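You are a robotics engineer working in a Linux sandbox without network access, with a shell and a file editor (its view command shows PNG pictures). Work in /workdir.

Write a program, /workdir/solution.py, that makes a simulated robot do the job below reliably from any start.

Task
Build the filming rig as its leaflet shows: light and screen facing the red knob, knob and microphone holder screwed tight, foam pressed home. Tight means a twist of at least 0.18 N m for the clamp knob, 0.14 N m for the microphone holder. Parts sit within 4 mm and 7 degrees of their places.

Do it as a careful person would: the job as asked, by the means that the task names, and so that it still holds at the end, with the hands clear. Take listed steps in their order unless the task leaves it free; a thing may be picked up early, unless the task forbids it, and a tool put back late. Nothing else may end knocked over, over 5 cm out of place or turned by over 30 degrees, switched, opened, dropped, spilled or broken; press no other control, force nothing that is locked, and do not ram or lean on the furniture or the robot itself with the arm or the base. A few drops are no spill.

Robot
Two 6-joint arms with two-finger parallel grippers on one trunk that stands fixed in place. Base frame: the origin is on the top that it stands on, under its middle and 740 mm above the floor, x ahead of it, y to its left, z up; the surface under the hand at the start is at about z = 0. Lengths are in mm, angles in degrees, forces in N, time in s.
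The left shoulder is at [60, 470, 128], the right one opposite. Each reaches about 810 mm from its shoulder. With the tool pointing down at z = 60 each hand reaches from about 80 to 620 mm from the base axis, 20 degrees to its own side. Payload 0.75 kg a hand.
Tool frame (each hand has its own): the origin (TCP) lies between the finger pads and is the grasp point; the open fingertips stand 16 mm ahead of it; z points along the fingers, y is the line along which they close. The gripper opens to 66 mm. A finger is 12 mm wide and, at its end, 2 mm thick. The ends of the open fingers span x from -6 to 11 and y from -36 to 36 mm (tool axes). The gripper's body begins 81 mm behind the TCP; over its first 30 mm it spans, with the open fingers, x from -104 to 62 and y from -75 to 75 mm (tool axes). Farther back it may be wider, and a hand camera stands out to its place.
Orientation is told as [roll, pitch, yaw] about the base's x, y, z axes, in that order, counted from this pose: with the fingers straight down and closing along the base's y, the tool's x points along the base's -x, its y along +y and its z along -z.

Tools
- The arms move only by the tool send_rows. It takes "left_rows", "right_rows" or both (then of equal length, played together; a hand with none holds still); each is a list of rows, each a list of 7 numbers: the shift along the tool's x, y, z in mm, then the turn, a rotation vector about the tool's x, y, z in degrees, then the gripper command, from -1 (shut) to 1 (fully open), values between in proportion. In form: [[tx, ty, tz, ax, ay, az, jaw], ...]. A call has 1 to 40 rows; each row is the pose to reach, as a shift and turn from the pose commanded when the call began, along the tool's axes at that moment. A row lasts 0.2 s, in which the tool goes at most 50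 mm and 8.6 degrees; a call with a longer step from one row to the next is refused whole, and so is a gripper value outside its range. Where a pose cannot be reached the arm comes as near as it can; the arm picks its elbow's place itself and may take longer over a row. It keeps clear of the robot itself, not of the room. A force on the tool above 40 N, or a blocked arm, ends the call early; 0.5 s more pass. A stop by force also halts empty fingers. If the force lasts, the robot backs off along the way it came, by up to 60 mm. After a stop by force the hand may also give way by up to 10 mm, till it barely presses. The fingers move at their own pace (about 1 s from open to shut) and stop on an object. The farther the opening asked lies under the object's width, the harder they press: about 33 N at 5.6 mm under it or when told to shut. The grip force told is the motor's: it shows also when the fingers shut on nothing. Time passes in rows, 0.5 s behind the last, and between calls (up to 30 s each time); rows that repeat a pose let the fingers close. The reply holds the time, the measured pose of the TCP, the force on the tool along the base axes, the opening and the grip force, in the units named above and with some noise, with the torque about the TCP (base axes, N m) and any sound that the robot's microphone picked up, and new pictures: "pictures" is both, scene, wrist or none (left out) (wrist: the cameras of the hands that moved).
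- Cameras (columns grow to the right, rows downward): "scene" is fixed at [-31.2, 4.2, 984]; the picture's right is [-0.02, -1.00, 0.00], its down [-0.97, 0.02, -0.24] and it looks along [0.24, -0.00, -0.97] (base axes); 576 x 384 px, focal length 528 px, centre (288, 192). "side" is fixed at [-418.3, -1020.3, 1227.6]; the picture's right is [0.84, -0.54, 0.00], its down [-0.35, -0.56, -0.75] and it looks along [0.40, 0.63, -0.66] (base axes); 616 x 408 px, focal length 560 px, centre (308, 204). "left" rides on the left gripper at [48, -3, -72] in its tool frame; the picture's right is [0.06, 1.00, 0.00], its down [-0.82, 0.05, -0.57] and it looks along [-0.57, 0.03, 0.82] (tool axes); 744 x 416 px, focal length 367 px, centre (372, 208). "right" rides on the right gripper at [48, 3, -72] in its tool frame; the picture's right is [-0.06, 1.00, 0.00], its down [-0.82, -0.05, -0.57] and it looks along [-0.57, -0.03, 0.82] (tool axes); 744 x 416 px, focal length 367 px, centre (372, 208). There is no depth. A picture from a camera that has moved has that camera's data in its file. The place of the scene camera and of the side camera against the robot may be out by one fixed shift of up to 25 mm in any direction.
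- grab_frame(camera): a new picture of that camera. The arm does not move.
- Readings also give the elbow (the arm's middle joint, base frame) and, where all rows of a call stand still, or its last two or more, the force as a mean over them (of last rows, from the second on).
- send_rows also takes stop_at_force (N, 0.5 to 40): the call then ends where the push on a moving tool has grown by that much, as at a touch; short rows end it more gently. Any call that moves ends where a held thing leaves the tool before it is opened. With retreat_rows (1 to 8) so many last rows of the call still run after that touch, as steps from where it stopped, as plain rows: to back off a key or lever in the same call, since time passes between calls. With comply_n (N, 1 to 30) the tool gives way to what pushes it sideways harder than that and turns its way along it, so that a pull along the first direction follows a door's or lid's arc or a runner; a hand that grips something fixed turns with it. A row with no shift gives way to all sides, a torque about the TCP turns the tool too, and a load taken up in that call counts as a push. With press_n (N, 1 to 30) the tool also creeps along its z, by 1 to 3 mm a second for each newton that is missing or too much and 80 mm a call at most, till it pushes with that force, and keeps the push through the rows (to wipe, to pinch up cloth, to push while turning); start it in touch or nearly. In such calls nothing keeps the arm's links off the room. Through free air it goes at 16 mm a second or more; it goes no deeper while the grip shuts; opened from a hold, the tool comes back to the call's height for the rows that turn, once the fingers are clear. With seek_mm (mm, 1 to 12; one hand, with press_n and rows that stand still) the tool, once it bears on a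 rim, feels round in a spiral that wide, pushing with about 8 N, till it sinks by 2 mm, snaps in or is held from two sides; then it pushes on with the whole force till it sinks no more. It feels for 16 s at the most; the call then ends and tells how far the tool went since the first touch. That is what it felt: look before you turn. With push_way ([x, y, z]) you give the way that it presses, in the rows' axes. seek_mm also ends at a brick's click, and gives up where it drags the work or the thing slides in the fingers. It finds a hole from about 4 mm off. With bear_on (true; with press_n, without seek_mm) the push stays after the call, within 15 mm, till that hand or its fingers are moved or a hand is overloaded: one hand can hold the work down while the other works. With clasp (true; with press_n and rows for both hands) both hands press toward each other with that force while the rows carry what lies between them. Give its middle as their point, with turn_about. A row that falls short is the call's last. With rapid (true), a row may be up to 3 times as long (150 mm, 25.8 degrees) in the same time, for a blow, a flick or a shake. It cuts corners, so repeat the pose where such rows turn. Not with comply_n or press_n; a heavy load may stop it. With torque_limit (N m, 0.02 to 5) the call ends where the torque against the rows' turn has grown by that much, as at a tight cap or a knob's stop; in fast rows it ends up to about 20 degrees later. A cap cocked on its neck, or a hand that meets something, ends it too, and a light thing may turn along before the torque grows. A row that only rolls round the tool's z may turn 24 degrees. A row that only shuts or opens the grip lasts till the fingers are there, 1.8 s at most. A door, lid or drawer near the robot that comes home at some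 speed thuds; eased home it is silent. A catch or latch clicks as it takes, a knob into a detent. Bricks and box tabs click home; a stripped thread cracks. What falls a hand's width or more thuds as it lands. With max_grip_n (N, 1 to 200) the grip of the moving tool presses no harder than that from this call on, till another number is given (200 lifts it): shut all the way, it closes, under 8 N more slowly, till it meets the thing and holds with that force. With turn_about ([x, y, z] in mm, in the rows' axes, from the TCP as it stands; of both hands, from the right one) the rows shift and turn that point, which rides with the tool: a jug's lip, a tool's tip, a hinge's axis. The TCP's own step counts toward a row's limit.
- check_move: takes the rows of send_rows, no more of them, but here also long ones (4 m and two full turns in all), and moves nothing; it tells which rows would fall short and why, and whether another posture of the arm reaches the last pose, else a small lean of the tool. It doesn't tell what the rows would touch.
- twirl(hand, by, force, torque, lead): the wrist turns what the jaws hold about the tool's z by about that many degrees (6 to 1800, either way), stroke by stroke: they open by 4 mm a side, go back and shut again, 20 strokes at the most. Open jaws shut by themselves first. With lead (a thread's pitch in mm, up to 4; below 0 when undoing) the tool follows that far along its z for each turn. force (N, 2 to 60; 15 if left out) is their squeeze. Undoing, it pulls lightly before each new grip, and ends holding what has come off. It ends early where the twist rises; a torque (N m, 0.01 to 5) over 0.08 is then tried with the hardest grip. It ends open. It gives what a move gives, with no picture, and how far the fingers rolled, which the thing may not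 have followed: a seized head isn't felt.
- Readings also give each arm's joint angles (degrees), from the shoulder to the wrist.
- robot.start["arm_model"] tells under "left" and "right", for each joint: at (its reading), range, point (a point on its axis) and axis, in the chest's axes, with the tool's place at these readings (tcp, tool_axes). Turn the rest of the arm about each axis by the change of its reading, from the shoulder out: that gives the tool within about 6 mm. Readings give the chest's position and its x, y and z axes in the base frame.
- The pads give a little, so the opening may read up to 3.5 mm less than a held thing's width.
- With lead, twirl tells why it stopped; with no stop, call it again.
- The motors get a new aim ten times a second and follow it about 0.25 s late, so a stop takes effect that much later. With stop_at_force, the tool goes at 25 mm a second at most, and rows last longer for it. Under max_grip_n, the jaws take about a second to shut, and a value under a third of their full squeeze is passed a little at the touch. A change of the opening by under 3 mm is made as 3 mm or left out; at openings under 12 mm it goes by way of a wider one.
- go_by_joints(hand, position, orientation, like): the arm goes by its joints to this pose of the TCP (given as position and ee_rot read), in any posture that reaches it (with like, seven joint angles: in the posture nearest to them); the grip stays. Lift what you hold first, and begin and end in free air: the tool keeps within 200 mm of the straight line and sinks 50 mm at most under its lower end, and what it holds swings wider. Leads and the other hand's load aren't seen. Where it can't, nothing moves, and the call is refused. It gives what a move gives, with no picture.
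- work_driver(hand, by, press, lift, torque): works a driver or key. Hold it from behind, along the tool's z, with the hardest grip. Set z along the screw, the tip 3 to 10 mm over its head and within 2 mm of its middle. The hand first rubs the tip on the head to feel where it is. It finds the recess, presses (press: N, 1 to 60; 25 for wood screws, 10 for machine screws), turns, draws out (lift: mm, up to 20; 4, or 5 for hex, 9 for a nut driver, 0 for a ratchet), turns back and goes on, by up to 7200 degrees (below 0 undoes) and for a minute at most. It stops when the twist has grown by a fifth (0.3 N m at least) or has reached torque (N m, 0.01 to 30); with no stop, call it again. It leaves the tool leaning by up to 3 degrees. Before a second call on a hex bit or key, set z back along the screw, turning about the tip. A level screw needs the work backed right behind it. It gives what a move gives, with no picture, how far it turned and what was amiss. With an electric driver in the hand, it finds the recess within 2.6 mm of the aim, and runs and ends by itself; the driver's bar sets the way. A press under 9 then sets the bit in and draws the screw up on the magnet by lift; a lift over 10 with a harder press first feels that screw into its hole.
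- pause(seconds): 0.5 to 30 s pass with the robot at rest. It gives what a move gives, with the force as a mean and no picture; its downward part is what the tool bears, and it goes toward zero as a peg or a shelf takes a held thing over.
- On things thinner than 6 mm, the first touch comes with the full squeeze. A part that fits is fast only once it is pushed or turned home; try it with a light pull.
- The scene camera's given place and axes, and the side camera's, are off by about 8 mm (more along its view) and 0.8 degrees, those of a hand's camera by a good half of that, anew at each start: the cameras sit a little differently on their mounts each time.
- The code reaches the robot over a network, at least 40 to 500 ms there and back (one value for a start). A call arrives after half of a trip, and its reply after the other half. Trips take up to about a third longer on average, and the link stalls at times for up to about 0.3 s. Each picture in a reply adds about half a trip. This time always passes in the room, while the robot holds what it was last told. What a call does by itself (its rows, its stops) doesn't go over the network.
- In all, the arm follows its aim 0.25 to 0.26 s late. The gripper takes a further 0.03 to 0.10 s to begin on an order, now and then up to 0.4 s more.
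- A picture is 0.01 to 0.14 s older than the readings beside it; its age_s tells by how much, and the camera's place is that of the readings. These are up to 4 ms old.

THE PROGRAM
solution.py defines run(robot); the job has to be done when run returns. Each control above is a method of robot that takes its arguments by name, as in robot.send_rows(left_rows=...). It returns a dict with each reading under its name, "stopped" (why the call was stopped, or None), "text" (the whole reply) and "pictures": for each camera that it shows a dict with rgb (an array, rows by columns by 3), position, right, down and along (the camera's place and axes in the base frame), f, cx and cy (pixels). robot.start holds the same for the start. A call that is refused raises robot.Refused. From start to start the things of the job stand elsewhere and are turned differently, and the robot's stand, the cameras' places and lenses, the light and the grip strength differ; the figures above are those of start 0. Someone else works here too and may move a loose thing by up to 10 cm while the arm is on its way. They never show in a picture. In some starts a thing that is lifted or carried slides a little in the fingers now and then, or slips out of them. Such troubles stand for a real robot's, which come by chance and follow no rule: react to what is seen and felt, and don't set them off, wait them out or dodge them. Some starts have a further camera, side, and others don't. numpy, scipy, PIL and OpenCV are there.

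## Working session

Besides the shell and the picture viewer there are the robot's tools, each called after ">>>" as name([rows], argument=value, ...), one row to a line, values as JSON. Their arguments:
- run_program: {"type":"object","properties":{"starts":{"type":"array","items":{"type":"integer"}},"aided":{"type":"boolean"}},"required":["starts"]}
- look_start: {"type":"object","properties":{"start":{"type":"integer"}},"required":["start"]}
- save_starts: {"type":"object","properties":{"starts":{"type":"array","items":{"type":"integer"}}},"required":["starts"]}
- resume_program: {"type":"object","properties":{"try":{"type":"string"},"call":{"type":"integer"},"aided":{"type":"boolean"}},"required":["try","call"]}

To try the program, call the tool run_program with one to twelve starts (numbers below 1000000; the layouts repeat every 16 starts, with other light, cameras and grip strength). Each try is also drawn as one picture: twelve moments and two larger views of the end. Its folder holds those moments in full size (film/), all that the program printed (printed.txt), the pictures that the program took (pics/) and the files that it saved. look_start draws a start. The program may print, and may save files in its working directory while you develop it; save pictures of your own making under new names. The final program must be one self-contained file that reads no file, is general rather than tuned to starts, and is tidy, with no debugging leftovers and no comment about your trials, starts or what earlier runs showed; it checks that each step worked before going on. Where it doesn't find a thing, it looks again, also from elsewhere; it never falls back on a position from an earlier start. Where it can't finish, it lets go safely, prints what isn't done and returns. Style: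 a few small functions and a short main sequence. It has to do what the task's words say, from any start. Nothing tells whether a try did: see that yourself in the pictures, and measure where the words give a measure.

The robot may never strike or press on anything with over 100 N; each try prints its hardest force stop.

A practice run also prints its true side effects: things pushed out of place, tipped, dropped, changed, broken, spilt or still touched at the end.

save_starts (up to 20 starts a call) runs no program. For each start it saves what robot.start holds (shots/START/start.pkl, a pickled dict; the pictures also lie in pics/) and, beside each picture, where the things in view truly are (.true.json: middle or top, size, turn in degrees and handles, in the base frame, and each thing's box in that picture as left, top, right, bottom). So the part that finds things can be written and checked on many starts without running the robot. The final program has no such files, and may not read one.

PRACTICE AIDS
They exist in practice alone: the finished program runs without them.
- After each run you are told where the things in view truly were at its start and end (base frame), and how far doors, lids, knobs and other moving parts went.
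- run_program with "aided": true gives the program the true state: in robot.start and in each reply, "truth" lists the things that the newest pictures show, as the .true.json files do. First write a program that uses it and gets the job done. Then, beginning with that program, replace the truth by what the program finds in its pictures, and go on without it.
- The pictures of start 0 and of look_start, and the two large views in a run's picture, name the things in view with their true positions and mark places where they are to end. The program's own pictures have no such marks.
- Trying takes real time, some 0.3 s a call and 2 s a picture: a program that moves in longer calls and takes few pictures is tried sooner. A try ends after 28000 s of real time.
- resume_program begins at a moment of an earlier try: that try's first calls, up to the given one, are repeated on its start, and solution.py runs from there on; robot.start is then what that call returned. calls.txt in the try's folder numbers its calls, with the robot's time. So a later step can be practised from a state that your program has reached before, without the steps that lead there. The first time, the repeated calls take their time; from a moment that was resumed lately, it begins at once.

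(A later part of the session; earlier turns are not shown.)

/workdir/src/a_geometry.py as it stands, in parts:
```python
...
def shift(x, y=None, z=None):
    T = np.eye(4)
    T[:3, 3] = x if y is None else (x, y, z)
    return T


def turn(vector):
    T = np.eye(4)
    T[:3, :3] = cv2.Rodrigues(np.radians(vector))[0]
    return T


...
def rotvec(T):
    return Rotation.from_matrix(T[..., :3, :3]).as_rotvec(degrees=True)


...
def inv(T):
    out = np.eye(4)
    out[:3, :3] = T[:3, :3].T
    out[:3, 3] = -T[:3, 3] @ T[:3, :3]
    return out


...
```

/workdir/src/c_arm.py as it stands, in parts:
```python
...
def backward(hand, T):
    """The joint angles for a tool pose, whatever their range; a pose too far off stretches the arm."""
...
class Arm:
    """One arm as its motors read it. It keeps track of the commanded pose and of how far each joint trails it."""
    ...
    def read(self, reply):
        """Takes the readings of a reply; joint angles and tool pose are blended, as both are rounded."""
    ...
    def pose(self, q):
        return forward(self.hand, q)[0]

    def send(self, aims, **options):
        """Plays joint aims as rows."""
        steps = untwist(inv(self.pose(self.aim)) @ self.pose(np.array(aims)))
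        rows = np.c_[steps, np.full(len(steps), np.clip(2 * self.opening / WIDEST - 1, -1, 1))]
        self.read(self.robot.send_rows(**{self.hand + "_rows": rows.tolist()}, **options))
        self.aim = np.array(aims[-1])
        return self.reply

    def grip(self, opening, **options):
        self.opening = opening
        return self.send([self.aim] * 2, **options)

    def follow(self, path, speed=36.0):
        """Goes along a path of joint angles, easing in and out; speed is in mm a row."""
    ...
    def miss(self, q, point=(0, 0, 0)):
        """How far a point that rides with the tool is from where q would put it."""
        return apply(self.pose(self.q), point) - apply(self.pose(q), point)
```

```bash
cd /workdir && cat src/c_arm.py && cat dev/e4.py && cat dev/fit0.py && cat dev/mont.py dev/sheet.py
```

```text
# ---------------------------------------------------------------- arms

HANDS = ("left", "right")
SIDE = {"left": 1, "right": -1}
UPPER_ARM, UPPER_BEND, FOREARM, TOOL = 305.89, 11.225, 300.0, 199.75
JOINT_RANGE = np.array([[-170, -95, 26, -165, 14, -170], [170, 66, 165, 165, 122, 170]])
FRICTION_LAG = np.array([0.3, 0.9, 0.5, 0.35, 0.35, 0.25])
WIDEST = 66.0


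def shoulder(hand):
    return np.array([60.0, 470.0 * SIDE[hand], 128.0])


def forward(hand, q):
    """Tool poses and elbow places for joint angles (one set or many)."""
    q = np.asarray(q, float)
    waist, upper, fore = np.radians([q[..., 0], q[..., 1] + UPPER_BEND, q[..., 1] + q[..., 2]])

    def link(lean):
        return np.stack([np.sin(lean) * np.cos(waist), np.sin(lean) * np.sin(waist), np.cos(lean)], -1)

    elbow = shoulder(hand) + UPPER_ARM * link(upper)
    T = np.zeros(q.shape[:-1] + (4, 4)) + np.eye(4)
    T[..., :3, :3] = (Rotation.from_euler("ZY", np.stack([waist, fore], -1)).as_matrix()
                      @ Rotation.from_euler("ZYZ", q[..., 3:], degrees=True).as_matrix())
    T[..., :3, 3] = elbow + FOREARM * link(fore) + TOOL * T[..., :3, 2]
    return T, elbow


def backward(hand, T):
    """The joint angles for a tool pose, whatever their range; a pose too far off stretches the arm."""
    wrist = T[:3, 3] - TOOL * T[:3, 2] - shoulder(hand)
    bend = np.arccos(np.clip((wrist @ wrist - UPPER_ARM ** 2 - FOREARM ** 2) / (2 * UPPER_ARM * FOREARM), -1, 1))
    upper = (np.arctan2(norm(wrist[:2]), wrist[2])
             - np.arctan2(FOREARM * np.sin(bend), UPPER_ARM + FOREARM * np.cos(bend)))
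    M = (turn(Z * heading(wrist)) @ turn(Y * np.degrees(upper + bend)))[:3, :3].T @ T[:3, :3]
    return np.array([heading(wrist), np.degrees(upper) - UPPER_BEND, np.degrees(bend) + UPPER_BEND,
                     heading(M[:, 2]), angle_between(M[:, 2], Z), heading([-M[2, 0], M[2, 1]])])


def in_range(q, spare=0):
    return bool(np.all(q > JOINT_RANGE[0] + spare) and np.all(q < JOINT_RANGE[1] - spare))


class Arm:
    """One arm as its motors read it. It keeps track of the commanded pose and of how far each joint trails it."""

    def __init__(self, robot, hand):
        self.robot, self.hand = robot, hand
        self.read(robot.start)
        self.aim, self.opening = self.q.copy(), self.gap
        self.lag = np.array([-FRICTION_LAG, FRICTION_LAG])

    def read(self, reply):
        """Takes the readings of a reply; joint angles and tool pose are blended, as both are rounded."""
        self.reply = reply
        mine = {key[len(self.hand) + 1:]: value for key, value in reply.items() if key.startswith(self.hand)}
        self.gap, self.force, self.torque = mine["finger_gap"], np.array(mine["contact_force"]), mine["torque"]
        q = np.delete(mine["joint angles"], 2) * np.array([-SIDE[self.hand], 1, 1, -SIDE[self.hand], 1, -SIDE[self.hand]])
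        roll, pitch, yaw = mine["ee_rot"]
        told = shift(mine["position"]) @ turn(Z * yaw) @ turn(Y * pitch) @ turn(X * roll) @ turn(Y * 180)
        back, weight = inv(self.pose(q)), np.repeat([0.4, 0.6], 3)
        J = (untwist(back @ self.pose(q + 0.01 * np.eye(6))) * weight).T / 0.01
        self.q = q + np.linalg.solve(J.T @ J + np.eye(6), J.T @ (untwist(back @ told) * weight))
        return reply

    def pose(self, q):
        return forward(self.hand, q)[0]

    def send(self, aims, **options):
        """Plays joint aims as rows."""
        steps = untwist(inv(self.pose(self.aim)) @ self.pose(np.array(aims)))
        rows = np.c_[steps, np.full(len(steps), np.clip(2 * self.opening / WIDEST - 1, -1, 1))]
        self.read(self.robot.send_rows(**{self.hand + "_rows": rows.tolist()}, **options))
        self.aim = np.array(aims[-1])
        return self.reply

    def grip(self, opening, **options):
        self.opening = opening
        return self.send([self.aim] * 2, **options)

    def follow(self, path, speed=36.0):
        """Goes along a path of joint angles, easing in and out; speed is in mm a row."""
        path = np.array([self.q, *path])
        dense = np.vstack([np.linspace(a, b, 40) for a, b in zip(path, path[1:])])
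        T = self.pose(dense)
        moves = untwist(np.linalg.inv(T[:-1]) @ T[1:])
        cost = np.r_[0, np.cumsum(np.maximum(norm(moves[:, :3], axis=1), 5.5 * norm(moves[:, 3:], axis=1)) + 1e-9)]
        n = int(cost[-1] / speed) + 4
        pace = np.minimum(np.minimum(np.arange(n) + 1, np.arange(n, 0, -1) - 0.5), 3)
        aims = np.array([np.interp(np.cumsum(pace) / pace.sum() * cost[-1], cost, joint) for joint in dense.T]).T
        for first in range(0, n, 40):
            self.send(aims[first:first + 40])

    def nudge(self, q, rows=2):
        """One small move to q, each joint pushed on by as much as friction held it back the last time."""
        error = q - self.q
        way, joints = (error > 0).astype(int), np.arange(6)
        wanted = np.abs(error) > [0.02, 0.03, 0.04, 0.05, 0.05, 0.12]
        lag, held = self.lag[way, joints], self.aim - self.q
        turning = np.abs(lag - held) > 0.6 * FRICTION_LAG
        lag = lag - turning * np.sign(error) * 0.2 * FRICTION_LAG
        rest = np.clip(held, self.lag[0] + 0.3 * FRICTION_LAG, self.lag[1] - 0.3 * FRICTION_LAG)
        start = self.q + np.where(wanted, lag, rest)
        self.send([start + wanted * error * min(k / rows, 1) for k in range(1, rows + 2)])
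        self.lag[way[wanted], joints[wanted]] = (self.aim - self.q)[wanted]

    def miss(self, q, point=(0, 0, 0)):
        """How far a point that rides with the tool is from where q would put it."""
        return apply(self.pose(self.q), point) - apply(self.pose(q), point)


import pickle
def run(robot):
    np.set_printoptions(suppress=True,linewidth=200,precision=2)
    L,R=Arm(robot,'left'),Arm(robot,'right')
    D=turn(Y*180);log=[]
    L.follow([backward('left',shift(280,430,280)@D)])
    for A,p in((R,(250,-60,90)),(R,(300,-300,90))):
        T=shift(*p)@turn(Z*30)@D
        A.follow([backward(A.hand,shift(0,0,30)@T)])
        for dz in (20,20,20,20,20,20,15,10,5,0,0,0,0):
            q=backward(A.hand,shift(0,0,dz)@T);A.nudge(q)
            print(dz,A.miss(q),'e',A.q-q,'held',A.aim-A.q,'F',A.force,A.reply['t'])
        for dx in (1,1,1,1,0,0,0,0):
            q=backward(A.hand,shift(dx,0,0)@T);A.nudge(q)
            print('x',dx,A.miss(q),'e',A.q-q,'held',A.aim-A.q,'F',A.force,A.reply['t'])
        A.read(robot.pause(seconds=10));print('pause',A.miss(q),A.force)
        for k in range(2):
            A.send([q+FRICTION_LAG*a*(-1)**(i//2) for i,a in enumerate(np.linspace(2.6,0.6,32))]+[q,q]);print('dither',A.miss(q),'e',A.q-q,'F',A.force)
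    t=R.reply['t'];o=robot.go_by_joints(hand='right',position=[300,-300,95],orientation=[0,0,30]);R.read(o);print(o['t']-t,o['right_position'],o['right_ee_rot'],[k for k in o if not k.startswith(('left_','right_'))])
    R.aim=backward('right',shift(300,-300,95)@turn(Z*30)@D)
    R.follow([backward('right',shift(300,-250,170)@turn(Z*90)@D)])
    L.follow([backward('left',shift(230,250,250)@turn(Z*-90)@turn(Y*-60)@D),backward('left',shift(260,20,220)@turn(Z*-82)@turn(Y*-65)@D)])
    for a in (90,0,-70):
        R.follow([backward('right',shift(300,-250,170)@turn(Z*a)@D)]);L.read(R.reply)
        log.append((R.q,L.q,robot.grab_frame(camera='left')['pictures']['left']))
    pickle.dump(log,open('log.pkl','wb'))
    print(' '*3000)
# offline geometry / camera bundle adjustment
import sys,pickle,json;sys.path[:0]=['/workdir/src','/workdir/dev']
from a_geometry import *
from lib0 import rpy,fk,ik
G=dict(bh=14,br=1.5,sx=-35,sy=45,sw=12.5,sh=44,swall=2.5,kx=-35,ky=-54,kr=3,kh=31,mx=90,my=0,mr=3,mh=23,rx0=26,rx1=29,ry0=-57,ry1=3,rh=17,
  dh=12,dr=1.,px=50,py=-65,pw=8,pt=107,psw=12,psh=32,hy=0,hr=3,ht=82,hw=4.5,hl=72,gy=65,gz=116,gr=73,gi=48,g0=-11,g1=9,gs=12,gs0=18,cx=-40,cy=-60,cr=14,ci=10,ch=32,lx=35,ly0=5.5,ly1=10.5,lh=24,gw=-8,
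  Bx=272,By=-69,Ba=179,Dx=208,Dy=191,Da=-56,fl=366.7,fr=366.7,kl=0,kr_=0,cxl=372,cyl=208,cxr=372,cyr=208)
def sq(c,w): return (c-w,c+w)
def models(g):
    class A:pass
    a=A();a.__dict__.update(g)
    base=[Box((-125,125),(-80,80),(0,a.bh),a.br),Box(sq(a.sx,a.sw),sq(a.sy,a.sw),(a.bh,a.sh),wall=a.swall),
      Round([(a.kr,a.bh),(a.kr,a.kh)],frame=shift(a.kx,a.ky,0)),Round([(a.mr,a.bh),(a.mr,a.mh)],frame=shift(a.mx,a.my,0)),
      Box((a.kx+a.rx0,a.kx+a.rx1),(a.ry0,a.ry1),(a.bh,a.rh)),Box((a.kx-a.rx1,a.kx-a.rx0),(a.ry0,a.ry1),(a.bh,a.rh))]
    F=shift(0,a.gy,a.gz)@turn(X*-90)
    board=[Box((-95,95),(-95,95),(0,a.dh),a.dr),Box(sq(a.px,a.pw),sq(a.py,a.pw),(a.dh,a.pt)),Box(sq(a.px,a.psw),sq(a.py,a.psw),(a.dh,a.psh)),
      Box(sq(0,a.hl),sq(a.hy,a.hw),(a.dh,a.ht),a.hr),Round([(a.gr,a.g0),(a.gr,a.g1)],[(a.gr,a.g0),(a.gr,a.g1),(a.gi,a.g0),(a.gi,a.g1),(a.gr,a.gw),(a.gi,a.gw)],a.gi,F),
      Box(sq(0,a.gs),sq(a.gy,a.gs),(a.gs0,46)),Round([(a.cr,a.dh),(a.cr,a.ch)],[(a.cr,a.dh),(a.cr,a.ch),(a.ci,a.ch)],frame=shift(a.cx,a.cy,0)),
      Box(sq(0,a.lx),(a.ly0,a.ly1),(a.dh,a.lh)),Box(sq(0,a.lx),(-a.ly1,-a.ly0),(a.dh,a.lh))]
    return [(base,shift(a.Bx,a.By,0)@turn(Z*a.Ba)),(board,shift(a.Dx,a.Dy,0)@turn(Z*a.Da))]
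def campose(c):
    T=np.eye(4);T[:3,:3]=Rotation.from_matrix(np.array([c['right'],c['down'],c['along']]).T).as_matrix();T[:3,3]=c['position'];return T
def sample(ms,C,f,C0=None,px=5):
    C0=C if C0 is None else C0
    P,D,O,I=[],[],[],[]
    for mi,(sol,T) in enumerate(ms):
        eye=apply(inv(T),C[:3,3])
        for si,s in enumerate(sol):
            step=round(max(norm(eye-s.middle),60)/20)*20/f*px
            for p,d,o in s.edges(eye,step):
                P.append(apply(T,p));D.append(d@T[:3,:3].T);O.append(o@T[:3,:3].T);I+=[mi*100+si]*len(p)
    return np.vstack(P),np.vstack(D),np.vstack(O),np.array(I)
def proj(P,C,K):
    q=apply(inv(C),P);xy=q[:,:2]/np.maximum(q[:,2:],1)
    return xy*(1+K[1]*np.minimum((xy**2).sum(1,keepdims=True),2))*K[0]+[K[2]-0.5,K[3]-0.5],q[:,2]
def visible(ms,P,C):
    v=np.ones(len(P),bool)
    for sol,T in ms:
        p,e=apply(inv(T),P),apply(inv(T),C[:3,3])
        for s in sol: v&=~s.hides(p,e,-0.15)
    return v
def search(img,uv,n,R):
    t=np.c_[-n[:,1],n[:,0]];s=np.arange(-R-1,R+1.1,0.5)
    pr=0
    for k in (-1.5,0,1.5):
        q=(uv[:,None]+n[:,None]*s[None,:,None]+t[:,None]*k).astype(np.float32)
        pr=pr+cv2.remap(img,q[...,0],q[...,1],cv2.INTER_LINEAR,borderMode=cv2.BORDER_REPLICATE)/3
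    g=norm(pr[:,2:]-pr[:,:-2],axis=2);lev=norm(pr[:,1:-1],axis=2);s=s[1:-1]
    pk=(g[:,1:-1]>=g[:,:-2])&(g[:,1:-1]>g[:,2:])
    off=s[1:-1]+0.25*(g[:,:-2]-g[:,2:])/np.minimum(g[:,:-2]-2*g[:,1:-1]+g[:,2:],-1e-6)
    st=g[:,1:-1]/(lev[:,1:-1]*0.03+2)
    sc=pk*np.minimum(st,4)**1.5*(st>0.6)*np.exp(-0.5*(s[1:-1]/(R*0.5))**2)
    j=sc.argmax(1);i=np.arange(len(uv))
    return np.where(sc[i,j]>0,off[i,j],0),np.where(sc[i,j]>0,np.minimum(st[i,j]/2,1),0)
def corr(v,ms,K,R):
    P,D,O,I=sample(ms,v['C'],K[0]);uv,z=proj(P,v['C'],K);h,w=v['img'].shape[:2]
    ok=(z>20)&(uv[:,0]>4)&(uv[:,0]<w-5)&(uv[:,1]>4)&(uv[:,1]<h-5)
    ok[ok]=v['mask'][uv[ok,1].astype(int),uv[ok,0].astype(int)]==0
    ok[ok]=visible(ms,P[ok],v['C'])
    if ok.sum()<5: return None
    t=unit(proj(P+D*0.1,v['C'],K)[0]-uv)[ok];n=np.c_[t[:,1],-t[:,0]];uv=uv[ok]
    d,wt=search(v['img'],uv,n,R)
    return dict(ok=ok,P=P[ok],n=n,uv=uv,tg=(uv*n).sum(1)+d,w=wt,d=d,I=I[ok])
def coarse(v,ms,K,S=45):
    im=cv2.GaussianBlur(v['img'],(0,0),1.5);im=np.log(im+15)
    gx,gy=cv2.Sobel(im,-1,1,0).sum(2),cv2.Sobel(im,-1,0,1).sum(2);m=gx*gx+gy*gy+0.6
    A,B=[np.pad(cv2.GaussianBlur(x*(v['mask']==0),(0,0),2.0),S+2) for x in((gx*gx-gy*gy)/m,2*gx*gy/m)]
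    best=(-1e9,)
    C=v['C']
    for roll in (-4.5,-3,-1.5,0,1.5,3,4.5):
      for dz in (-8,0,8):
        v['C']=C@turn(Z*roll)@shift(0,0,dz);c=corr(v,ms,K,2)
        if c is None: continue
        sc=np.zeros((2*S+1,2*S+1))
        for (x,y),n in zip(np.round(c['uv']).astype(int)+2,c['n']):
            sc+=A[y:y+2*S+1,x:x+2*S+1]*(n[0]**2-n[1]**2)+B[y:y+2*S+1,x:x+2*S+1]*2*n[0]*n[1]
        j,i=np.unravel_index(sc.argmax(),sc.shape)
        if sc.max()>best[0]: best=(sc.max(),v['C']@turn(np.degrees([(j-S)/K[0],-(i-S)/K[0],0])*0.9))
    v['C']=best[1] if len(best)>1 else C
def jac(c,C,K):
    r=(proj(c['P'],C,K)[0]*c['n']).sum(1)
    return c['tg']-r,np.array([((proj(c['P'],C@twist(e*1e-3),K)[0]*c['n']).sum(1)-r)/1e-3 for e in np.eye(6)]).T
def fitcam(v,ms,K,Rs=(12,10,8,6,5,4,3,3)):
    for R in Rs:
        c=corr(v,ms,K,R)
        if c is None: return
        for it in range(3):
            r,J=jac(c,v['C'],K);w=c['w']/(1+(r/(R/4))**2)**2
            v['C']=v['C']@twist(np.linalg.solve(J.T@(J*w[:,None])+np.diag([.3]*3+[3]*3),J.T@(w*r)))
    v['c']=c;v['q']=((np.abs(r)<1)&(c['w']>0)).mean();v['n']=len(r);v['H']=J.T@(J*w[:,None])
def draw(v,sc=1):
    im=cv2.resize(np.clip(v['img']*1.2,0,255).astype(np.uint8)[...,::-1],None,fx=sc,fy=sc,interpolation=cv2.INTER_CUBIC);c=v.get('c')
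    if c:
      for uv,d,w in zip(c['uv'],c['d'],c['w']):
        cv2.circle(im,tuple(np.round(((uv+.5)*sc-.5)*16).astype(int)),14,(0,255,0) if abs(d)<1 and w>0 else (0,0,255),-1,cv2.LINE_AA,4)
    cv2.putText(im,v['tag'],(3,14),0,0.5,(0,255,255),1)
    return im
def loadviews(path):
    V=[]
    for n,lg in zip(('left','right'),pickle.load(open(path,'rb'))):
        vs=[dict(tag=t,arm=n,img=o['pictures'][n]['rgb'].astype(np.float32),C=campose(o['pictures'][n]),C0=campose(o['pictures'][n]),q7=np.array(o[n+'_joint angles']),qc=ik(n,p,R),gap=o[n+'_finger_gap'],F=o[n+'_contact_force']) for t,p,R,o in lg if n in o['pictures']]
        op=[v for v in vs if v['gap']>65]
        if not op: continue
        m=(np.percentile([v['img'].max(2) for v in op],75,axis=0)<75).astype(np.uint8)
        m=cv2.dilate(cv2.morphologyEx(m,cv2.MORPH_CLOSE,np.ones((5,5))),np.ones((13,13)))
        for v in op: v['mask']=m
        V+=op
    return V
def Kof(g,v): return (366.7,0,372,208) if 'fl' not in g else (g['fl'],g['kl'],g['cxl'],g['cyl']) if v['arm']=='left' else (g['fr'],g['kr_'],g['cxr'],g['cyr'])
def grid(ims,cols,out='m'):
    while len(ims)%cols: ims.append(ims[0]*0)
    cv2.imwrite(f'/workdir/view/{out}.png',np.vstack([np.hstack(ims[i:i+cols]) for i in range(0,len(ims),cols)]))
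def ba(V,g,free,Rs,models=models,camprior=None):
    for R in Rs:
        ms=models(g);eps={k:(1e-4 if k in('kl','kr_') else 1e-3) for k in free};gs={k:{**g,k:g[k]+eps[k]} for k in free};mk={k:models(gs[k]) for k in free}
        nf=len(free);H=np.diag([1e3 if k in('kl','kr_') else .3 for k in free]+([.05]*3+[.5]*3 if camprior is None else camprior)*len(V));b=np.zeros(len(H));E=[]
        for vi,v in enumerate(V):
            K=Kof(g,v);c=corr(v,ms,K,R);v['c']=c;r,J=jac(c,v['C'],K);r0=c['tg']-r;Jg=np.zeros((len(r),nf))
            for j,k in enumerate(free):
                P=sample(mk[k],v['C'],K[0])[0]
                if len(P)==len(c['ok']): Jg[:,j]=((proj(P[c['ok']],v['C'],Kof(gs[k],v))[0]*c['n']).sum(1)-r0)/eps[k]
            w=c['w']/(1+(r/(R/3.5))**2)**2;A=np.c_[Jg,J];ix=np.r_[0:nf,nf+6*vi:nf+6*vi+6]
            H[np.ix_(ix,ix)]+=A.T@(A*w[:,None]);b[ix]+=A.T@(w*r);E+=list(r[c['w']>0])
        d=np.linalg.solve(H,b)
        for j,k in enumerate(free): g[k]+=d[j]
        for vi,v in enumerate(V): v['C']=v['C']@twist(d[nf+6*vi:nf+6*vi+6])
        print(R,'med',np.median(np.abs(E)).round(3),end='; ',flush=True)
    sd=np.sqrt(np.diag(np.linalg.inv(H)))
    print();print(' '.join('%s=%.*f(%.2f)'%(k,4 if k in('kl','kr_') else 2,g[k],sd[j]) for j,k in enumerate(free)))
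import sys,cv2,numpy as np
# usage: mont.py out cols scale rot files...
out,cols,scale,rot=sys.argv[1],int(sys.argv[2]),float(sys.argv[3]),int(sys.argv[4])
ims=[]
for f in sys.argv[5:]:
    crop=None
    if '@' in f:
        f,c=f.split('@');crop=[int(x) for x in c.split(',')]
    im=cv2.imread(f)
    if crop: im=im[crop[1]:crop[3],crop[0]:crop[2]]
    if rot: im=im[::-1,::-1]
    im=cv2.resize(im,None,fx=scale,fy=scale,interpolation=cv2.INTER_CUBIC if scale>1 else cv2.INTER_AREA)
    cv2.putText(im,'/'.join(f.split('/')[-1:])[:-4],(3,14),0,0.5,(0,255,255),1)
    ims.append(im)
h=max(i.shape[0] for i in ims);w=max(i.shape[1] for i in ims)
ims=[np.pad(i,((0,h-i.shape[0]),(0,w-i.shape[1]),(0,0))) for i in ims]
while len(ims)%cols: ims.append(ims[0]*0)
cv2.imwrite('/workdir/view/'+out+'.png',np.vstack([np.hstack(ims[i:i+cols]) for i in range(0,len(ims),cols)]))
import pickle,numpy as np,cv2,json,sys
def load(s): return pickle.load(open(f'/workdir/shots/{s}/start.pkl','rb'))
if __name__=='__main__':
    for g in range(4):
        ims=[cv2.resize(load(s)['pictures']['scene']['rgb'],None,fx=1.7,fy=1.7,interpolation=cv2.INTER_CUBIC) for s in range(4*g,4*g+4)]
        im=np.vstack([np.hstack(ims[:2]),np.hstack(ims[2:])])
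        cv2.imwrite(f'/workdir/view/sheet{g}.png',im[...,::-1])
    for s in range(16):
        st=load(s)
        print(s,list(st['pictures']),st['left_position'],st['right_position'],st['pictures']['scene']['position'],st['pictures']['scene']['f'],st['pictures']['left']['f'],st['pictures']['right']['f'])
        for t in json.load(open(f'/workdir/shots/{s}/pics/000_scene.true.json'))['things']:
            print('   ',t['name'],t['centre'],t['size'],t['yaw'],t['tilt'],t['foot_top_z'], {k:v for k,v in t.items() if k not in ('name','centre','size','yaw','tilt','foot_top_z','box')})
```

View /workdir/start0/pics/000_scene.png

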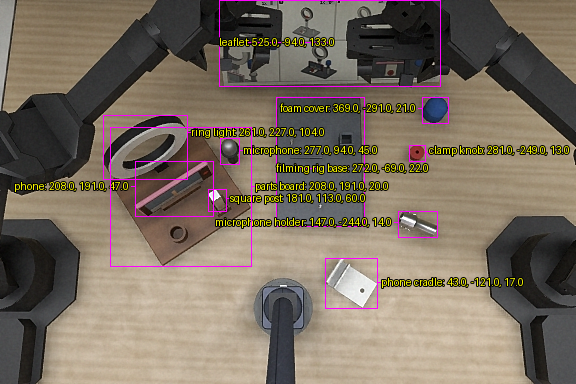

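View /workdir/start0/pics/000_side.png

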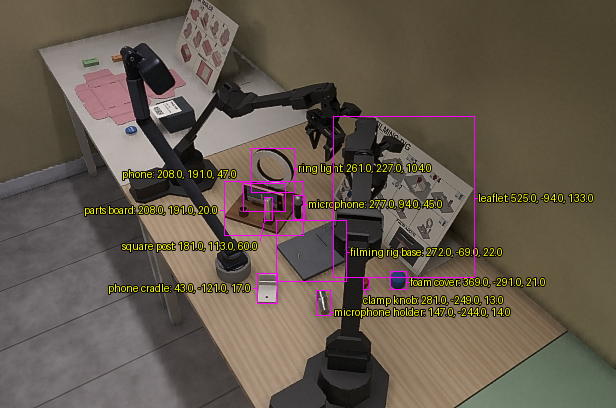

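```bash
cd /workdir && rm -f data/V3.pkl data/V3b.pkl && ls view data/r3 | head -150 && python dev/sheet.py | cut -c1-150 | head -60; cat shots/0/pics/000_scene.true.json | head -60
```

```text
data/r3:
base_-30_-25_r.png
base_-30_0_r.png
base_-90_0_r.png
base_150_-25_r.png
base_150_0_r.png
base_200_0_r.png
base_30_-25_r.png
base_30_0_r.png
base_90_-25_r.png
base_90_0_r.png
board_-150_10_l.png
board_-30_10_l.png
board_-90_10_l.png
board_34_10_l.png
board_90_10_l.png
cover_-60_0_r.png
cover_0_0_r.png
cover_120_-45_r.png
cover_120_0_r.png
cover_180_0_r.png
cover_60_-45_r.png
cover_60_0_r.png
cradle_120_-45_r.png
cradle_60_-45_r.png
holder_-60_0_r.png
holder_0_0_r.png
holder_120_-45_r.png
holder_120_0_r.png
holder_180_0_r.png
holder_60_0_r.png
jaw-0.5_l.png
jaw-0.5_r.png
jaw-1_l.png
jaw-1_r.png
jaw0.5_l.png
jaw0.5_r.png
jaw0_l.png
jaw0_r.png
jaw1_l.png
jaw1_r.png
knob_-60_0_r.png
knob_0_0_r.png
knob_120_-45_r.png
knob_120_0_r.png
knob_180_0_r.png
knob_60_-45_r.png
knob_60_0_r.png
mic_-60_0_l.png
mic_0_-20_l.png
mic_60_0_l.png
phone_-10_-40_l.png
phone_-56_-40_l.png
phone_20_-25_l.png
post_-100_-10_l.png
post_-56_-40_l.png
post_34_-10_l.png
ring_-150_-30_l.png
ring_-30_-30_l.png
ring_-90_-30_l.png
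ring_34_-30_l.png

view:
m.png
m2.png
sheet0.png
sheet1.png
sheet2.png
sheet3.png
0 ['scene', 'right', 'left', 'side'] [347.7, 69.8, 245.2] [315.6, -161.0, 274.6] [-31.2   4.2 984. ] 527.5 366.7 366.7
    filming rig base [272.0, -69.0, 22.0] [250.0, 160.0, 44.0] 179.0 0 [0.0, 44.0] {}
    square post [181.0, 113.0, 60.0] [16.0, 16.0, 95.0] -56.0 0 [12.0, 107.0] {}
    ring light [261.0, 227.0, 104.0] [146.0, 24.0, 171.0] -56.0 0 [18.0, 189.0] {}
    phone cradle [43.0, -121.0, 17.0] [50.0, 79.0, 34.0] -34.0 0 [0.0, 34.0] {}
    phone [208.0, 191.0, 47.0] [144.0, 9.0, 70.0] -56.0 0 [12.0, 82.0] {}
    microphone [277.0, 94.0, 45.0] [34.0, 34.0, 89.0] -21.0 0 [0.0, 89.0] {}
    clamp knob [281.0, -249.0, 13.0] [27.0, 27.0, 26.0] 106.0 0 [0.0, 26.0] {}
    microphone holder [147.0, -244.0, 14.0] [29.0, 29.0, 64.0] -112.0 86 [-2.0, 30.0] {}
    foam cover [369.0, -291.0, 21.0] [42.0, 42.0, 42.0] -9.0 0 [0.0, 42.0] {}
    leaflet [525.0, -94.0, 133.0] [420.0, 193.0, 265.0] -89.0 0 [0.0, 265.0] {}
    parts board [208.0, 191.0, 20.0] [190.0, 190.0, 40.0] -56.0 0 [0.0, 40.0] {}
1 ['scene', 'right', 'left', 'side'] [334.7, 116.6, 245.7] [330.3, -128.3, 266.7] [ 419.9  -56.4 1020.2] 394.9 366.7 366.7
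    filming rig base [328.0, -37.0, 22.0] [250.0, 160.0, 44.0] -80.0 0 [0.0, 44.0] {}
    square post [304.0, 176.0, 60.0] [16.0, 16.0, 95.0] -90.0 0 [12.0, 107.0] {}
    ring light [434.0, 226.0, 104.0] [146.0, 24.0, 171.0] -90.0 0 [18.0, 189.0] {}
    phone cradle [214.0, -368.0, 17.0] [50.0, 79.0, 34.0] -113.0 0 [0.0, 34.0] {}
    phone [369.0, 226.0, 47.0] [144.0, 9.0, 70.0] -90.0 0 [12.0, 82.0] {}
    microphone [211.0, 200.0, 45.0] [34.0, 34.0, 89.0] -52.0 0 [0.0, 89.0] {}
    clamp knob [478.0, -185.0, 13.0] [27.0, 27.0, 26.0] -105.0 0 [0.0, 26.0] {}
    microphone holder [309.0, -279.0, 14.0] [29.0, 29.0, 64.0] 2.0 86 [-2.0, 30.0] {}
    foam cover [173.0, -195.0, 21.0] [42.0, 42.0, 42.0] 72.0 0 [0.0, 42.0] {}
    parts board [369.0, 226.0, 20.0] [190.0, 190.0, 40.0] -90.0 0 [0.0, 40.0] {}
    leaflet [616.0, -215.0, 133.0] [420.0, 193.0, 265.0] -89.0 0 [0.0, 265.0] {}
2 ['scene', 'right', 'left', 'side'] [341.2, 97.5, 245.1] [332.5, -122.3, 245.3] [-159.9 -226.5 1310.8] 527.5 366.7 366.7
    filming rig base [212.0, -42.0, 22.0] [250.0, 160.0, 44.0] -2.0 0 [0.0, 44.0] {}
    square post [261.0, 107.0, 60.0] [16.0, 16.0, 95.0] -83.0 0 [12.0, 107.0] {}
    ring light [384.0, 172.0, 104.0] [146.0, 24.0, 171.0] -83.0 0 [18.0, 189.0] {}
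    phone cradle [439.0, -15.0, 17.0] [50.0, 79.0, 34.0] -10.0 0 [0.0, 34.0] {}
    phone [320.0, 164.0, 47.0] [144.0, 9.0, 70.0] -83.0 0 [12.0, 82.0] {}
    microphone [198.0, 269.0, 45.0] [34.0, 34.0, 89.0] 75.0 0 [0.0, 89.0] {}
    clamp knob [402.0, -123.0, 13.0] [27.0, 27.0, 26.0] 176.0 0 [0.0, 26.0] {}
    microphone holder [423.0, -282.0, 14.0] [29.0, 29.0, 64.0] 118.0 86 [-2.0, 30.0] {}
    foam cover [246.0, -198.0, 21.0] [42.0, 42.0, 42.0] 3.0 0 [0.0, 42.0] {}
    parts board [320.0, 164.0, 20.0] [190.0, 190.0, 40.0] -83.0 0 [0.0, 40.0] {}
    leaflet [618.0, -152.0, 133.0] [420.0, 193.0, 265.0] -88.0 0 [0.0, 265.0] {}
3 ['scene', 'right', 'left', 'side'] [333.7, 121.0, 245.6] [306.1, -178.1, 245.8] [ 289.2  133.2 1093.7] 437.1 366.7 366.7
    filming rig base [375.0, -47.0, 22.0] [250.0, 160.0, 44.0] 92.0 0 [0.0, 44.0] {}
    square post [391.0, 168.0, 60.0] [16.0, 16.0, 95.0] -72.0 0 [12.0, 107.0] {}
    ring light [499.0, 256.0, 104.0] [146.0, 24.0, 171.0] -72.0 0 [18.0, 189.0] {}
    phone cradle [299.0, -250.0, 17.0] [50.0, 79.0, 34.0] -154.0 0 [0.0, 34.0] {}
    phone [437.0, 236.0, 47.0] [144.0, 9.0, 70.0] -72.0 0 [12.0, 82.0] {}
    microphone [202.0, 245.0, 45.0] [34.0, 34.0, 89.0] 104.0 0 [0.0, 89.0] {}
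    clamp knob [109.0, -232.0, 13.0] [27.0, 27.0, 26.0] 163.0 0 [0.0, 26.0] {}
    microphone holder [244.0, 61.0, 14.0] [29.0, 29.0, 64.0] 54.0 86 [-2.0, 30.0] {}
    foam cover [391.0, -248.0, 21.0] [42.0, 42.0, 42.0] -143.0 0 [0.0, 42.0] {}
    parts board [437.0, 236.0, 20.0] [190.0, 190.0, 40.0] -72.0 0 [0.0, 40.0] {}
    leaflet [628.0, -158.0, 133.0] [420.0, 193.0, 265.0] -89.0 0 [0.0, 265.0] {}
4 ['scene', 'right', 'left', 'side'] [341.3, 96.9, 245.8] [303.5, -182.8, 245.6] [ 334.5   55.3 1348.2] 508.2 366.7 366.7
    filming rig base [328.0, 12.0, 22.0] [250.0, 160.0, 44.0] -179.0 0 [0.0, 44.0] {}
    square post [380.0, 169.0, 60.0] [16.0, 16.0, 95.0] -88.0 0 [12.0, 107.0] {}
    ring light [509.0, 223.0, 104.0] [146.0, 24.0, 171.0] -88.0 0 [18.0, 189.0] {}
    phone cradle [239.0, -199.0, 17.0] [50.0, 79.0, 34.0] -128.0 0 [0.0, 34.0] {}
    phone [444.0, 221.0, 47.0] [144.0, 9.0, 70.0] -88.0 0 [12.0, 82.0] {}
    microphone [223.0, 194.0, 45.0] [34.0, 34.0, 89.0] 148.0 0 [0.0, 89.0] {}
    clamp knob [319.0, -350.0, 13.0] [27.0, 27.0, 26.0] 63.0 0 [0.0, 26.0] {}
    microphone holder [380.0, -164.0, 14.0] [29.0, 29.0, 64.0] 93.0 86 [-2.0, 30.0] {}
    foam cover [426.0, -287.0, 21.0] [42.0, 42.0, 42.0] 131.0 0 [0.0, 42.0] {}
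    parts board [444.0, 221.0, 20.0] [190.0, 190.0, 40.0] -88.0 0 [0.0, 40.0] {}
    leaflet [612.0, -156.0, 133.0] [420.0, 193.0, 265.0] -96.0 0 [0.0, 265.0] {}
{"time_s": 0.0, "things": [{"name": "filming rig base", "centre": [272.0, -69.0, 22.0], "size": [250.0, 160.0, 44.0], "yaw": 179.0, "tilt": 0, "foot_top_z": [0.0, 44.0], "box": [276, 97, 364, 226]}, {"name": "square post", "centre": [181.0, 113.0, 60.0], "size": [16.0, 16.0, 95.0], "yaw": -56.0, "tilt": 0, "foot_top_z": [12.0, 107.0], "box": [208, 189, 226, 211]}, {"name": "ring light", "centre": [261.0, 227.0, 104.0], "size": [146.0, 24.0, 171.0], "yaw": -56.0, "tilt": 0, "foot_top_z": [18.0, 189.0], "box": [103, 115, 187, 179]}, {"name": "phone cradle", "centre": [43.0, -121.0, 17.0], "size": [50.0, 79.0, 34.0], "yaw": -34.0, "tilt": 0, "foot_top_z": [0.0, 34.0], "box": [325, 258, 377, 308]}, {"name": "phone", "centre": [208.0, 191.0, 47.0], "size": [144.0, 9.0, 70.0], "yaw": -56.0, "tilt": 0, "foot_top_z": [12.0, 82.0], "box": [135, 161, 213, 216]}, {"name": "microphone", "centre": [277.0, 94.0, 45.0], "size": [34.0, 34.0, 89.0], "yaw": -21.0, "tilt": 0, "foot_top_z": [0.0, 89.0], "box": [220, 138, 239, 164]}, {"name": "clamp knob", "centre": [281.0, -249.0, 13.0], "size": [27.0, 27.0, 26.0], "yaw": 106.0, "tilt": 0, "foot_top_z": [0.0, 26.0], "box": [409, 145, 425, 161]}, {"name": "microphone holder", "centre": [147.0, -244.0, 14.0], "size": [29.0, 29.0, 64.0], "yaw": -112.0, "tilt": 86, "foot_top_z": [-2.0, 30.0], "box": [398, 211, 437, 237]}, {"name": "foam cover", "centre": [369.0, -291.0, 21.0], "size": [42.0, 42.0, 42.0], "yaw": -9.0, "tilt": 0, "foot_top_z": [0.0, 42.0], "box": [422, 97, 448, 123]}, {"name": "leaflet", "centre": [525.0, -94.0, 133.0], "size": [420.0, 193.0, 265.0], "yaw": -89.0, "tilt":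 0, "foot_top_z": [0.0, 265.0], "box": [219, 0, 440, 86]}, {"name": "parts board", "centre": [208.0, 191.0, 20.0], "size": [190.0, 190.0, 40.0], "yaw": -56.0, "tilt": 0, "foot_top_z": [0.0, 40.0], "box": [110, 127, 251, 266]}]}
```

```bash
cd /workdir && ls runs/002_start0/pics | head -30; python dev/mont.py m 3 0.8 1 data/r3/{base_30_-25_r,base_90_0_r,board_-90_10_l,cradle_60_-45_r,holder_60_0_r,knob_60_-45_r,mic_0_-20_l,post_-56_-40_l,ring_-30_-30_l}.png
```

```text
000_left.json
000_left.png
000_right.json
000_right.png
000_scene.json
000_scene.png
000_side.json
000_side.png
002_right.json
002_right.png
003_right.json
003_right.png
005_right.json
005_right.png
006_right.json
006_right.png
008_right.json
008_right.png
010_right.json
010_right.png
011_right.json
011_right.png
013_right.json
013_right.png
015_right.json
015_right.png
016_right.json
016_right.png
018_right.json
018_right.png
```

View /workdir/view/m.png

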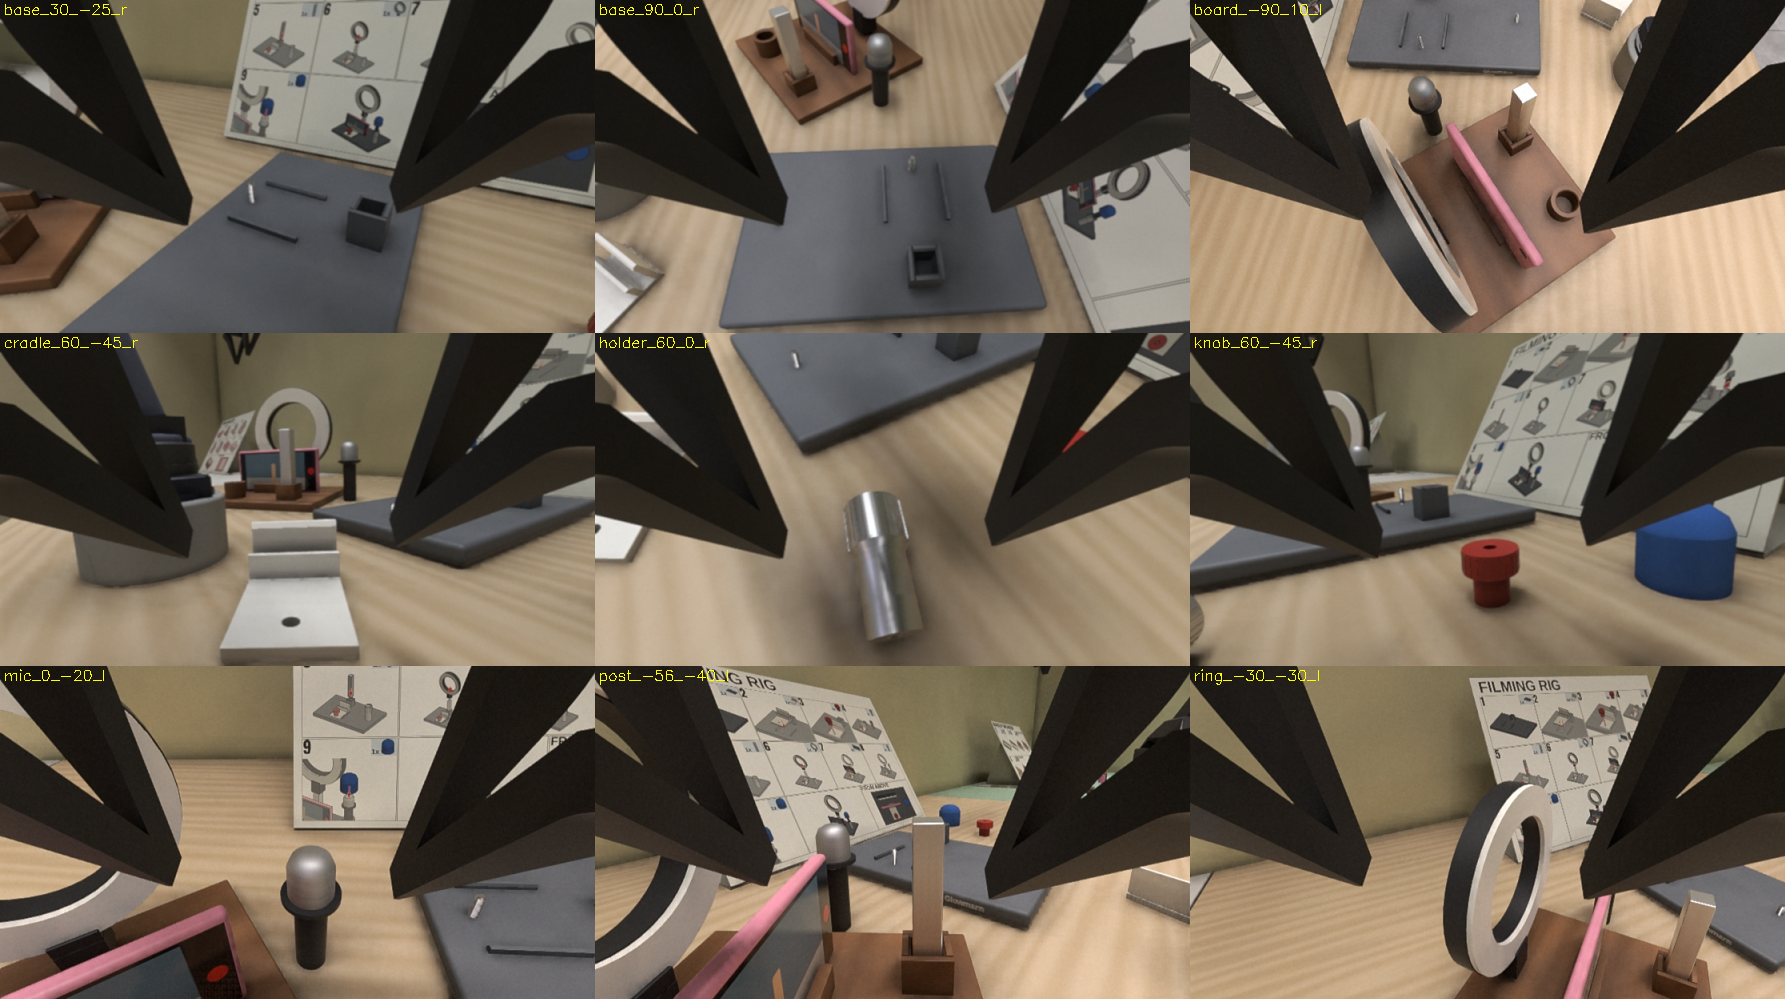

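```bash
cd /workdir && python dev/sheet.py | cut -c1-90 | sed -n 61,72p; cat > dev/e5.py <<'EOF'
import pickle
def jac(A):
    T=A.pose(A.q);d=A.pose(A.q+0.01*np.eye(6))
    return np.c_[(d[:,:3,3]-T[:3,3])/1000,np.radians(rotvec(d@inv(T)))]/np.radians(0.01)
def tau(A): return jac(A)@np.r_[A.force,A.torque]
def run(robot):
    np.set_printoptions(suppress=True,linewidth=200,precision=2)
    L,R=Arm(robot,'left'),Arm(robot,'right')
    D=turn(Y*180);log=[]
    L.follow([backward('left',shift(280,430,280)@D)])
    print(robot.check_move(right_rows=[[0,0,0,0,0,0,1]]))
    print(robot.check_move(right_rows=[[-900,0,0,0,0,0,1]]))
    data=[]
    for A,p in((R,(250,-60,110)),(R,(300,-300,110))):
        T=shift(*p)@turn(Z*30)@D
        A.follow([backward(A.hand,shift(0,0,30)@T),backward(A.hand,T)])
        for dx in (0,0,0,0,1,1,0,0):
            q=backward(A.hand,shift(dx,0,0)@T);up=backward(A.hand,shift(dx,0,8)@T)-q
            back=up+np.where(up>0,1,-1)*np.array([1.0,2.0,1.3,1.1,1.1,1.0])
            aim=A.aim+q-A.q
            A.send([aim+back*k for k in (0.7,1,1,0.5,0.2,0.07,0,0)])
            print('x',dx,A.miss(q),'e',A.q-q,'held',A.aim-A.q,'tau',tau(A),A.reply['t']);data.append((A.aim-A.q,tau(A)))
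        off=A.aim-q
        for dz in (5,10,20,30):
            q=backward(A.hand,shift(0,0,-dz)@T);A.send([*np.linspace(A.aim,q+off,4)[1:],q+off])
            print('z',dz,A.miss(q),'e',A.q-q,'held',A.aim-A.q,'tau',tau(A))
        for k in (1,0):
            A.send([q+off+back*k]*4);print('b',k,A.miss(q),'e',A.q-q,'held',A.aim-A.q,'tau',tau(A));data.append((A.aim-A.q,tau(A)))
    h,t=np.array(data).transpose(1,2,0)
    print([np.polyfit(h[i],t[i],1) for i in range(6)])
    t=R.reply['t'];o=robot.go_by_joints(hand='right',position=[300,-300,95],orientation=[0,0,30]);R.read(o);print(o['t']-t,o['right_position'],o['right_ee_rot'],[k for k in o if not k.startswith(('left_','right_'))])
    R.aim=backward('right',shift(300,-300,95)@turn(Z*30)@D)
    R.follow([backward('right',shift(300,-250,170)@turn(Z*90)@D)])
    L.follow([backward('left',shift(230,250,280)@turn(Z*-90)@turn(Y*-40)@D),backward('left',shift(260,20,230)@turn(Z*-82)@turn(Y*-55)@D)])
    for a,g in ((100,66),(55,66),(10,66),(-35,66),(-80,66),(-80,0),(100,0)):
        R.opening=g
        R.follow([backward('right',shift(300,-250,190)@turn(Z*a)@D)]);R.grip(g);L.read(R.reply)
        log.append((R.q,L.q,R.gap,robot.grab_frame(camera='left')['pictures']['left']))
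    pickle.dump(log,open('log.pkl','wb'))
    print(' '*3000)
EOF
cat src/a_geometry.py src/c_arm.py dev/e5.py > solution.py
```

```text
5 ['scene', 'right', 'left', 'side'] [286.4, 48.9, 267.2] [314.6, -163.6, 246.0] [-229.7  
    filming rig base [244.0, -46.0, 22.0] [250.0, 160.0, 44.0] -17.0 0 [0.0, 44.0] {}
    square post [395.0, 157.0, 60.0] [16.0, 16.0, 95.0] -76.0 0 [12.0, 107.0] {}
    ring light [510.0, 236.0, 104.0] [146.0, 24.0, 171.0] -76.0 0 [18.0, 189.0] {}
    phone cradle [335.0, -429.0, 17.0] [50.0, 79.0, 34.0] 73.0 0 [0.0, 34.0] {}
    phone [446.0, 220.0, 47.0] [144.0, 9.0, 70.0] -76.0 0 [12.0, 82.0] {}
    microphone [209.0, 176.0, 45.0] [34.0, 34.0, 89.0] -174.0 0 [0.0, 89.0] {}
    clamp knob [199.0, -340.0, 13.0] [27.0, 27.0, 26.0] -170.0 0 [0.0, 26.0] {}
    microphone holder [445.0, -130.0, 14.0] [29.0, 29.0, 64.0] 45.0 86 [-2.0, 30.0] {}
    foam cover [431.0, -383.0, 21.0] [42.0, 42.0, 42.0] -78.0 0 [0.0, 42.0] {}
    leaflet [618.0, -175.0, 133.0] [420.0, 193.0, 265.0] -90.0 0 [0.0, 265.0] {}
    parts board [446.0, 220.0, 20.0] [190.0, 190.0, 40.0] -76.0 0 [0.0, 40.0] {}
```

>>> run_program(starts=[5], aided=true)

```text
start 5: the program ran to its end; ended at 112 s after 57 calls; force stops 0; side effects: none; picture: runs/006_start5/film.png
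truly, at the start (base frame, mm): filming rig base middle [244.0, -46.0, 22.0], turned -17.0 degrees; square post middle [395.0, 157.0, 60.0], turned -76.0 degrees; ring light middle [510.0, 236.0, 104.0], turned -76.0 degrees; phone cradle middle [335.0, -429.0, 17.0], turned 73.0 degrees; phone middle [446.0, 220.0, 47.0], turned -76.0 degrees; microphone middle [209.0, 176.0, 45.0], turned -174.0 degrees; clamp knob middle [199.0, -340.0, 13.0], turned -170.0 degrees; microphone holder middle [445.0, -130.0, 14.0], turned 45.0 degrees; foam cover middle [431.0, -383.0, 21.0], turned -78.0 degrees; leaflet middle [618.0, -175.0, 133.0], turned -90.0 degrees; parts board middle [446.0, 220.0, 20.0], turned -76.0 degrees
truly, at the end (base frame, mm): filming rig base middle [244.0, -46.0, 22.0], turned -17.0 degrees; square post middle [395.0, 157.0, 60.0], turned -76.0 degrees; ring light middle [510.0, 236.0, 104.0], turned -76.0 degrees; phone cradle middle [335.0, -429.0, 17.0], turned 73.0 degrees; phone middle [446.0, 220.0, 47.0], turned -76.0 degrees; microphone middle [209.0, 176.0, 45.0], turned -174.0 degrees; clamp knob middle [199.0, -340.0, 13.0], turned -170.0 degrees; microphone holder middle [445.0, -130.0, 14.0], turned 45.0 degrees; foam cover middle [431.0, -383.0, 21.0], turned -78.0 degrees; leaflet middle [618.0, -175.0, 133.0], turned -90.0 degrees; parts board middle [446.0, 220.0, 20.0], turned -76.0 degrees
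```

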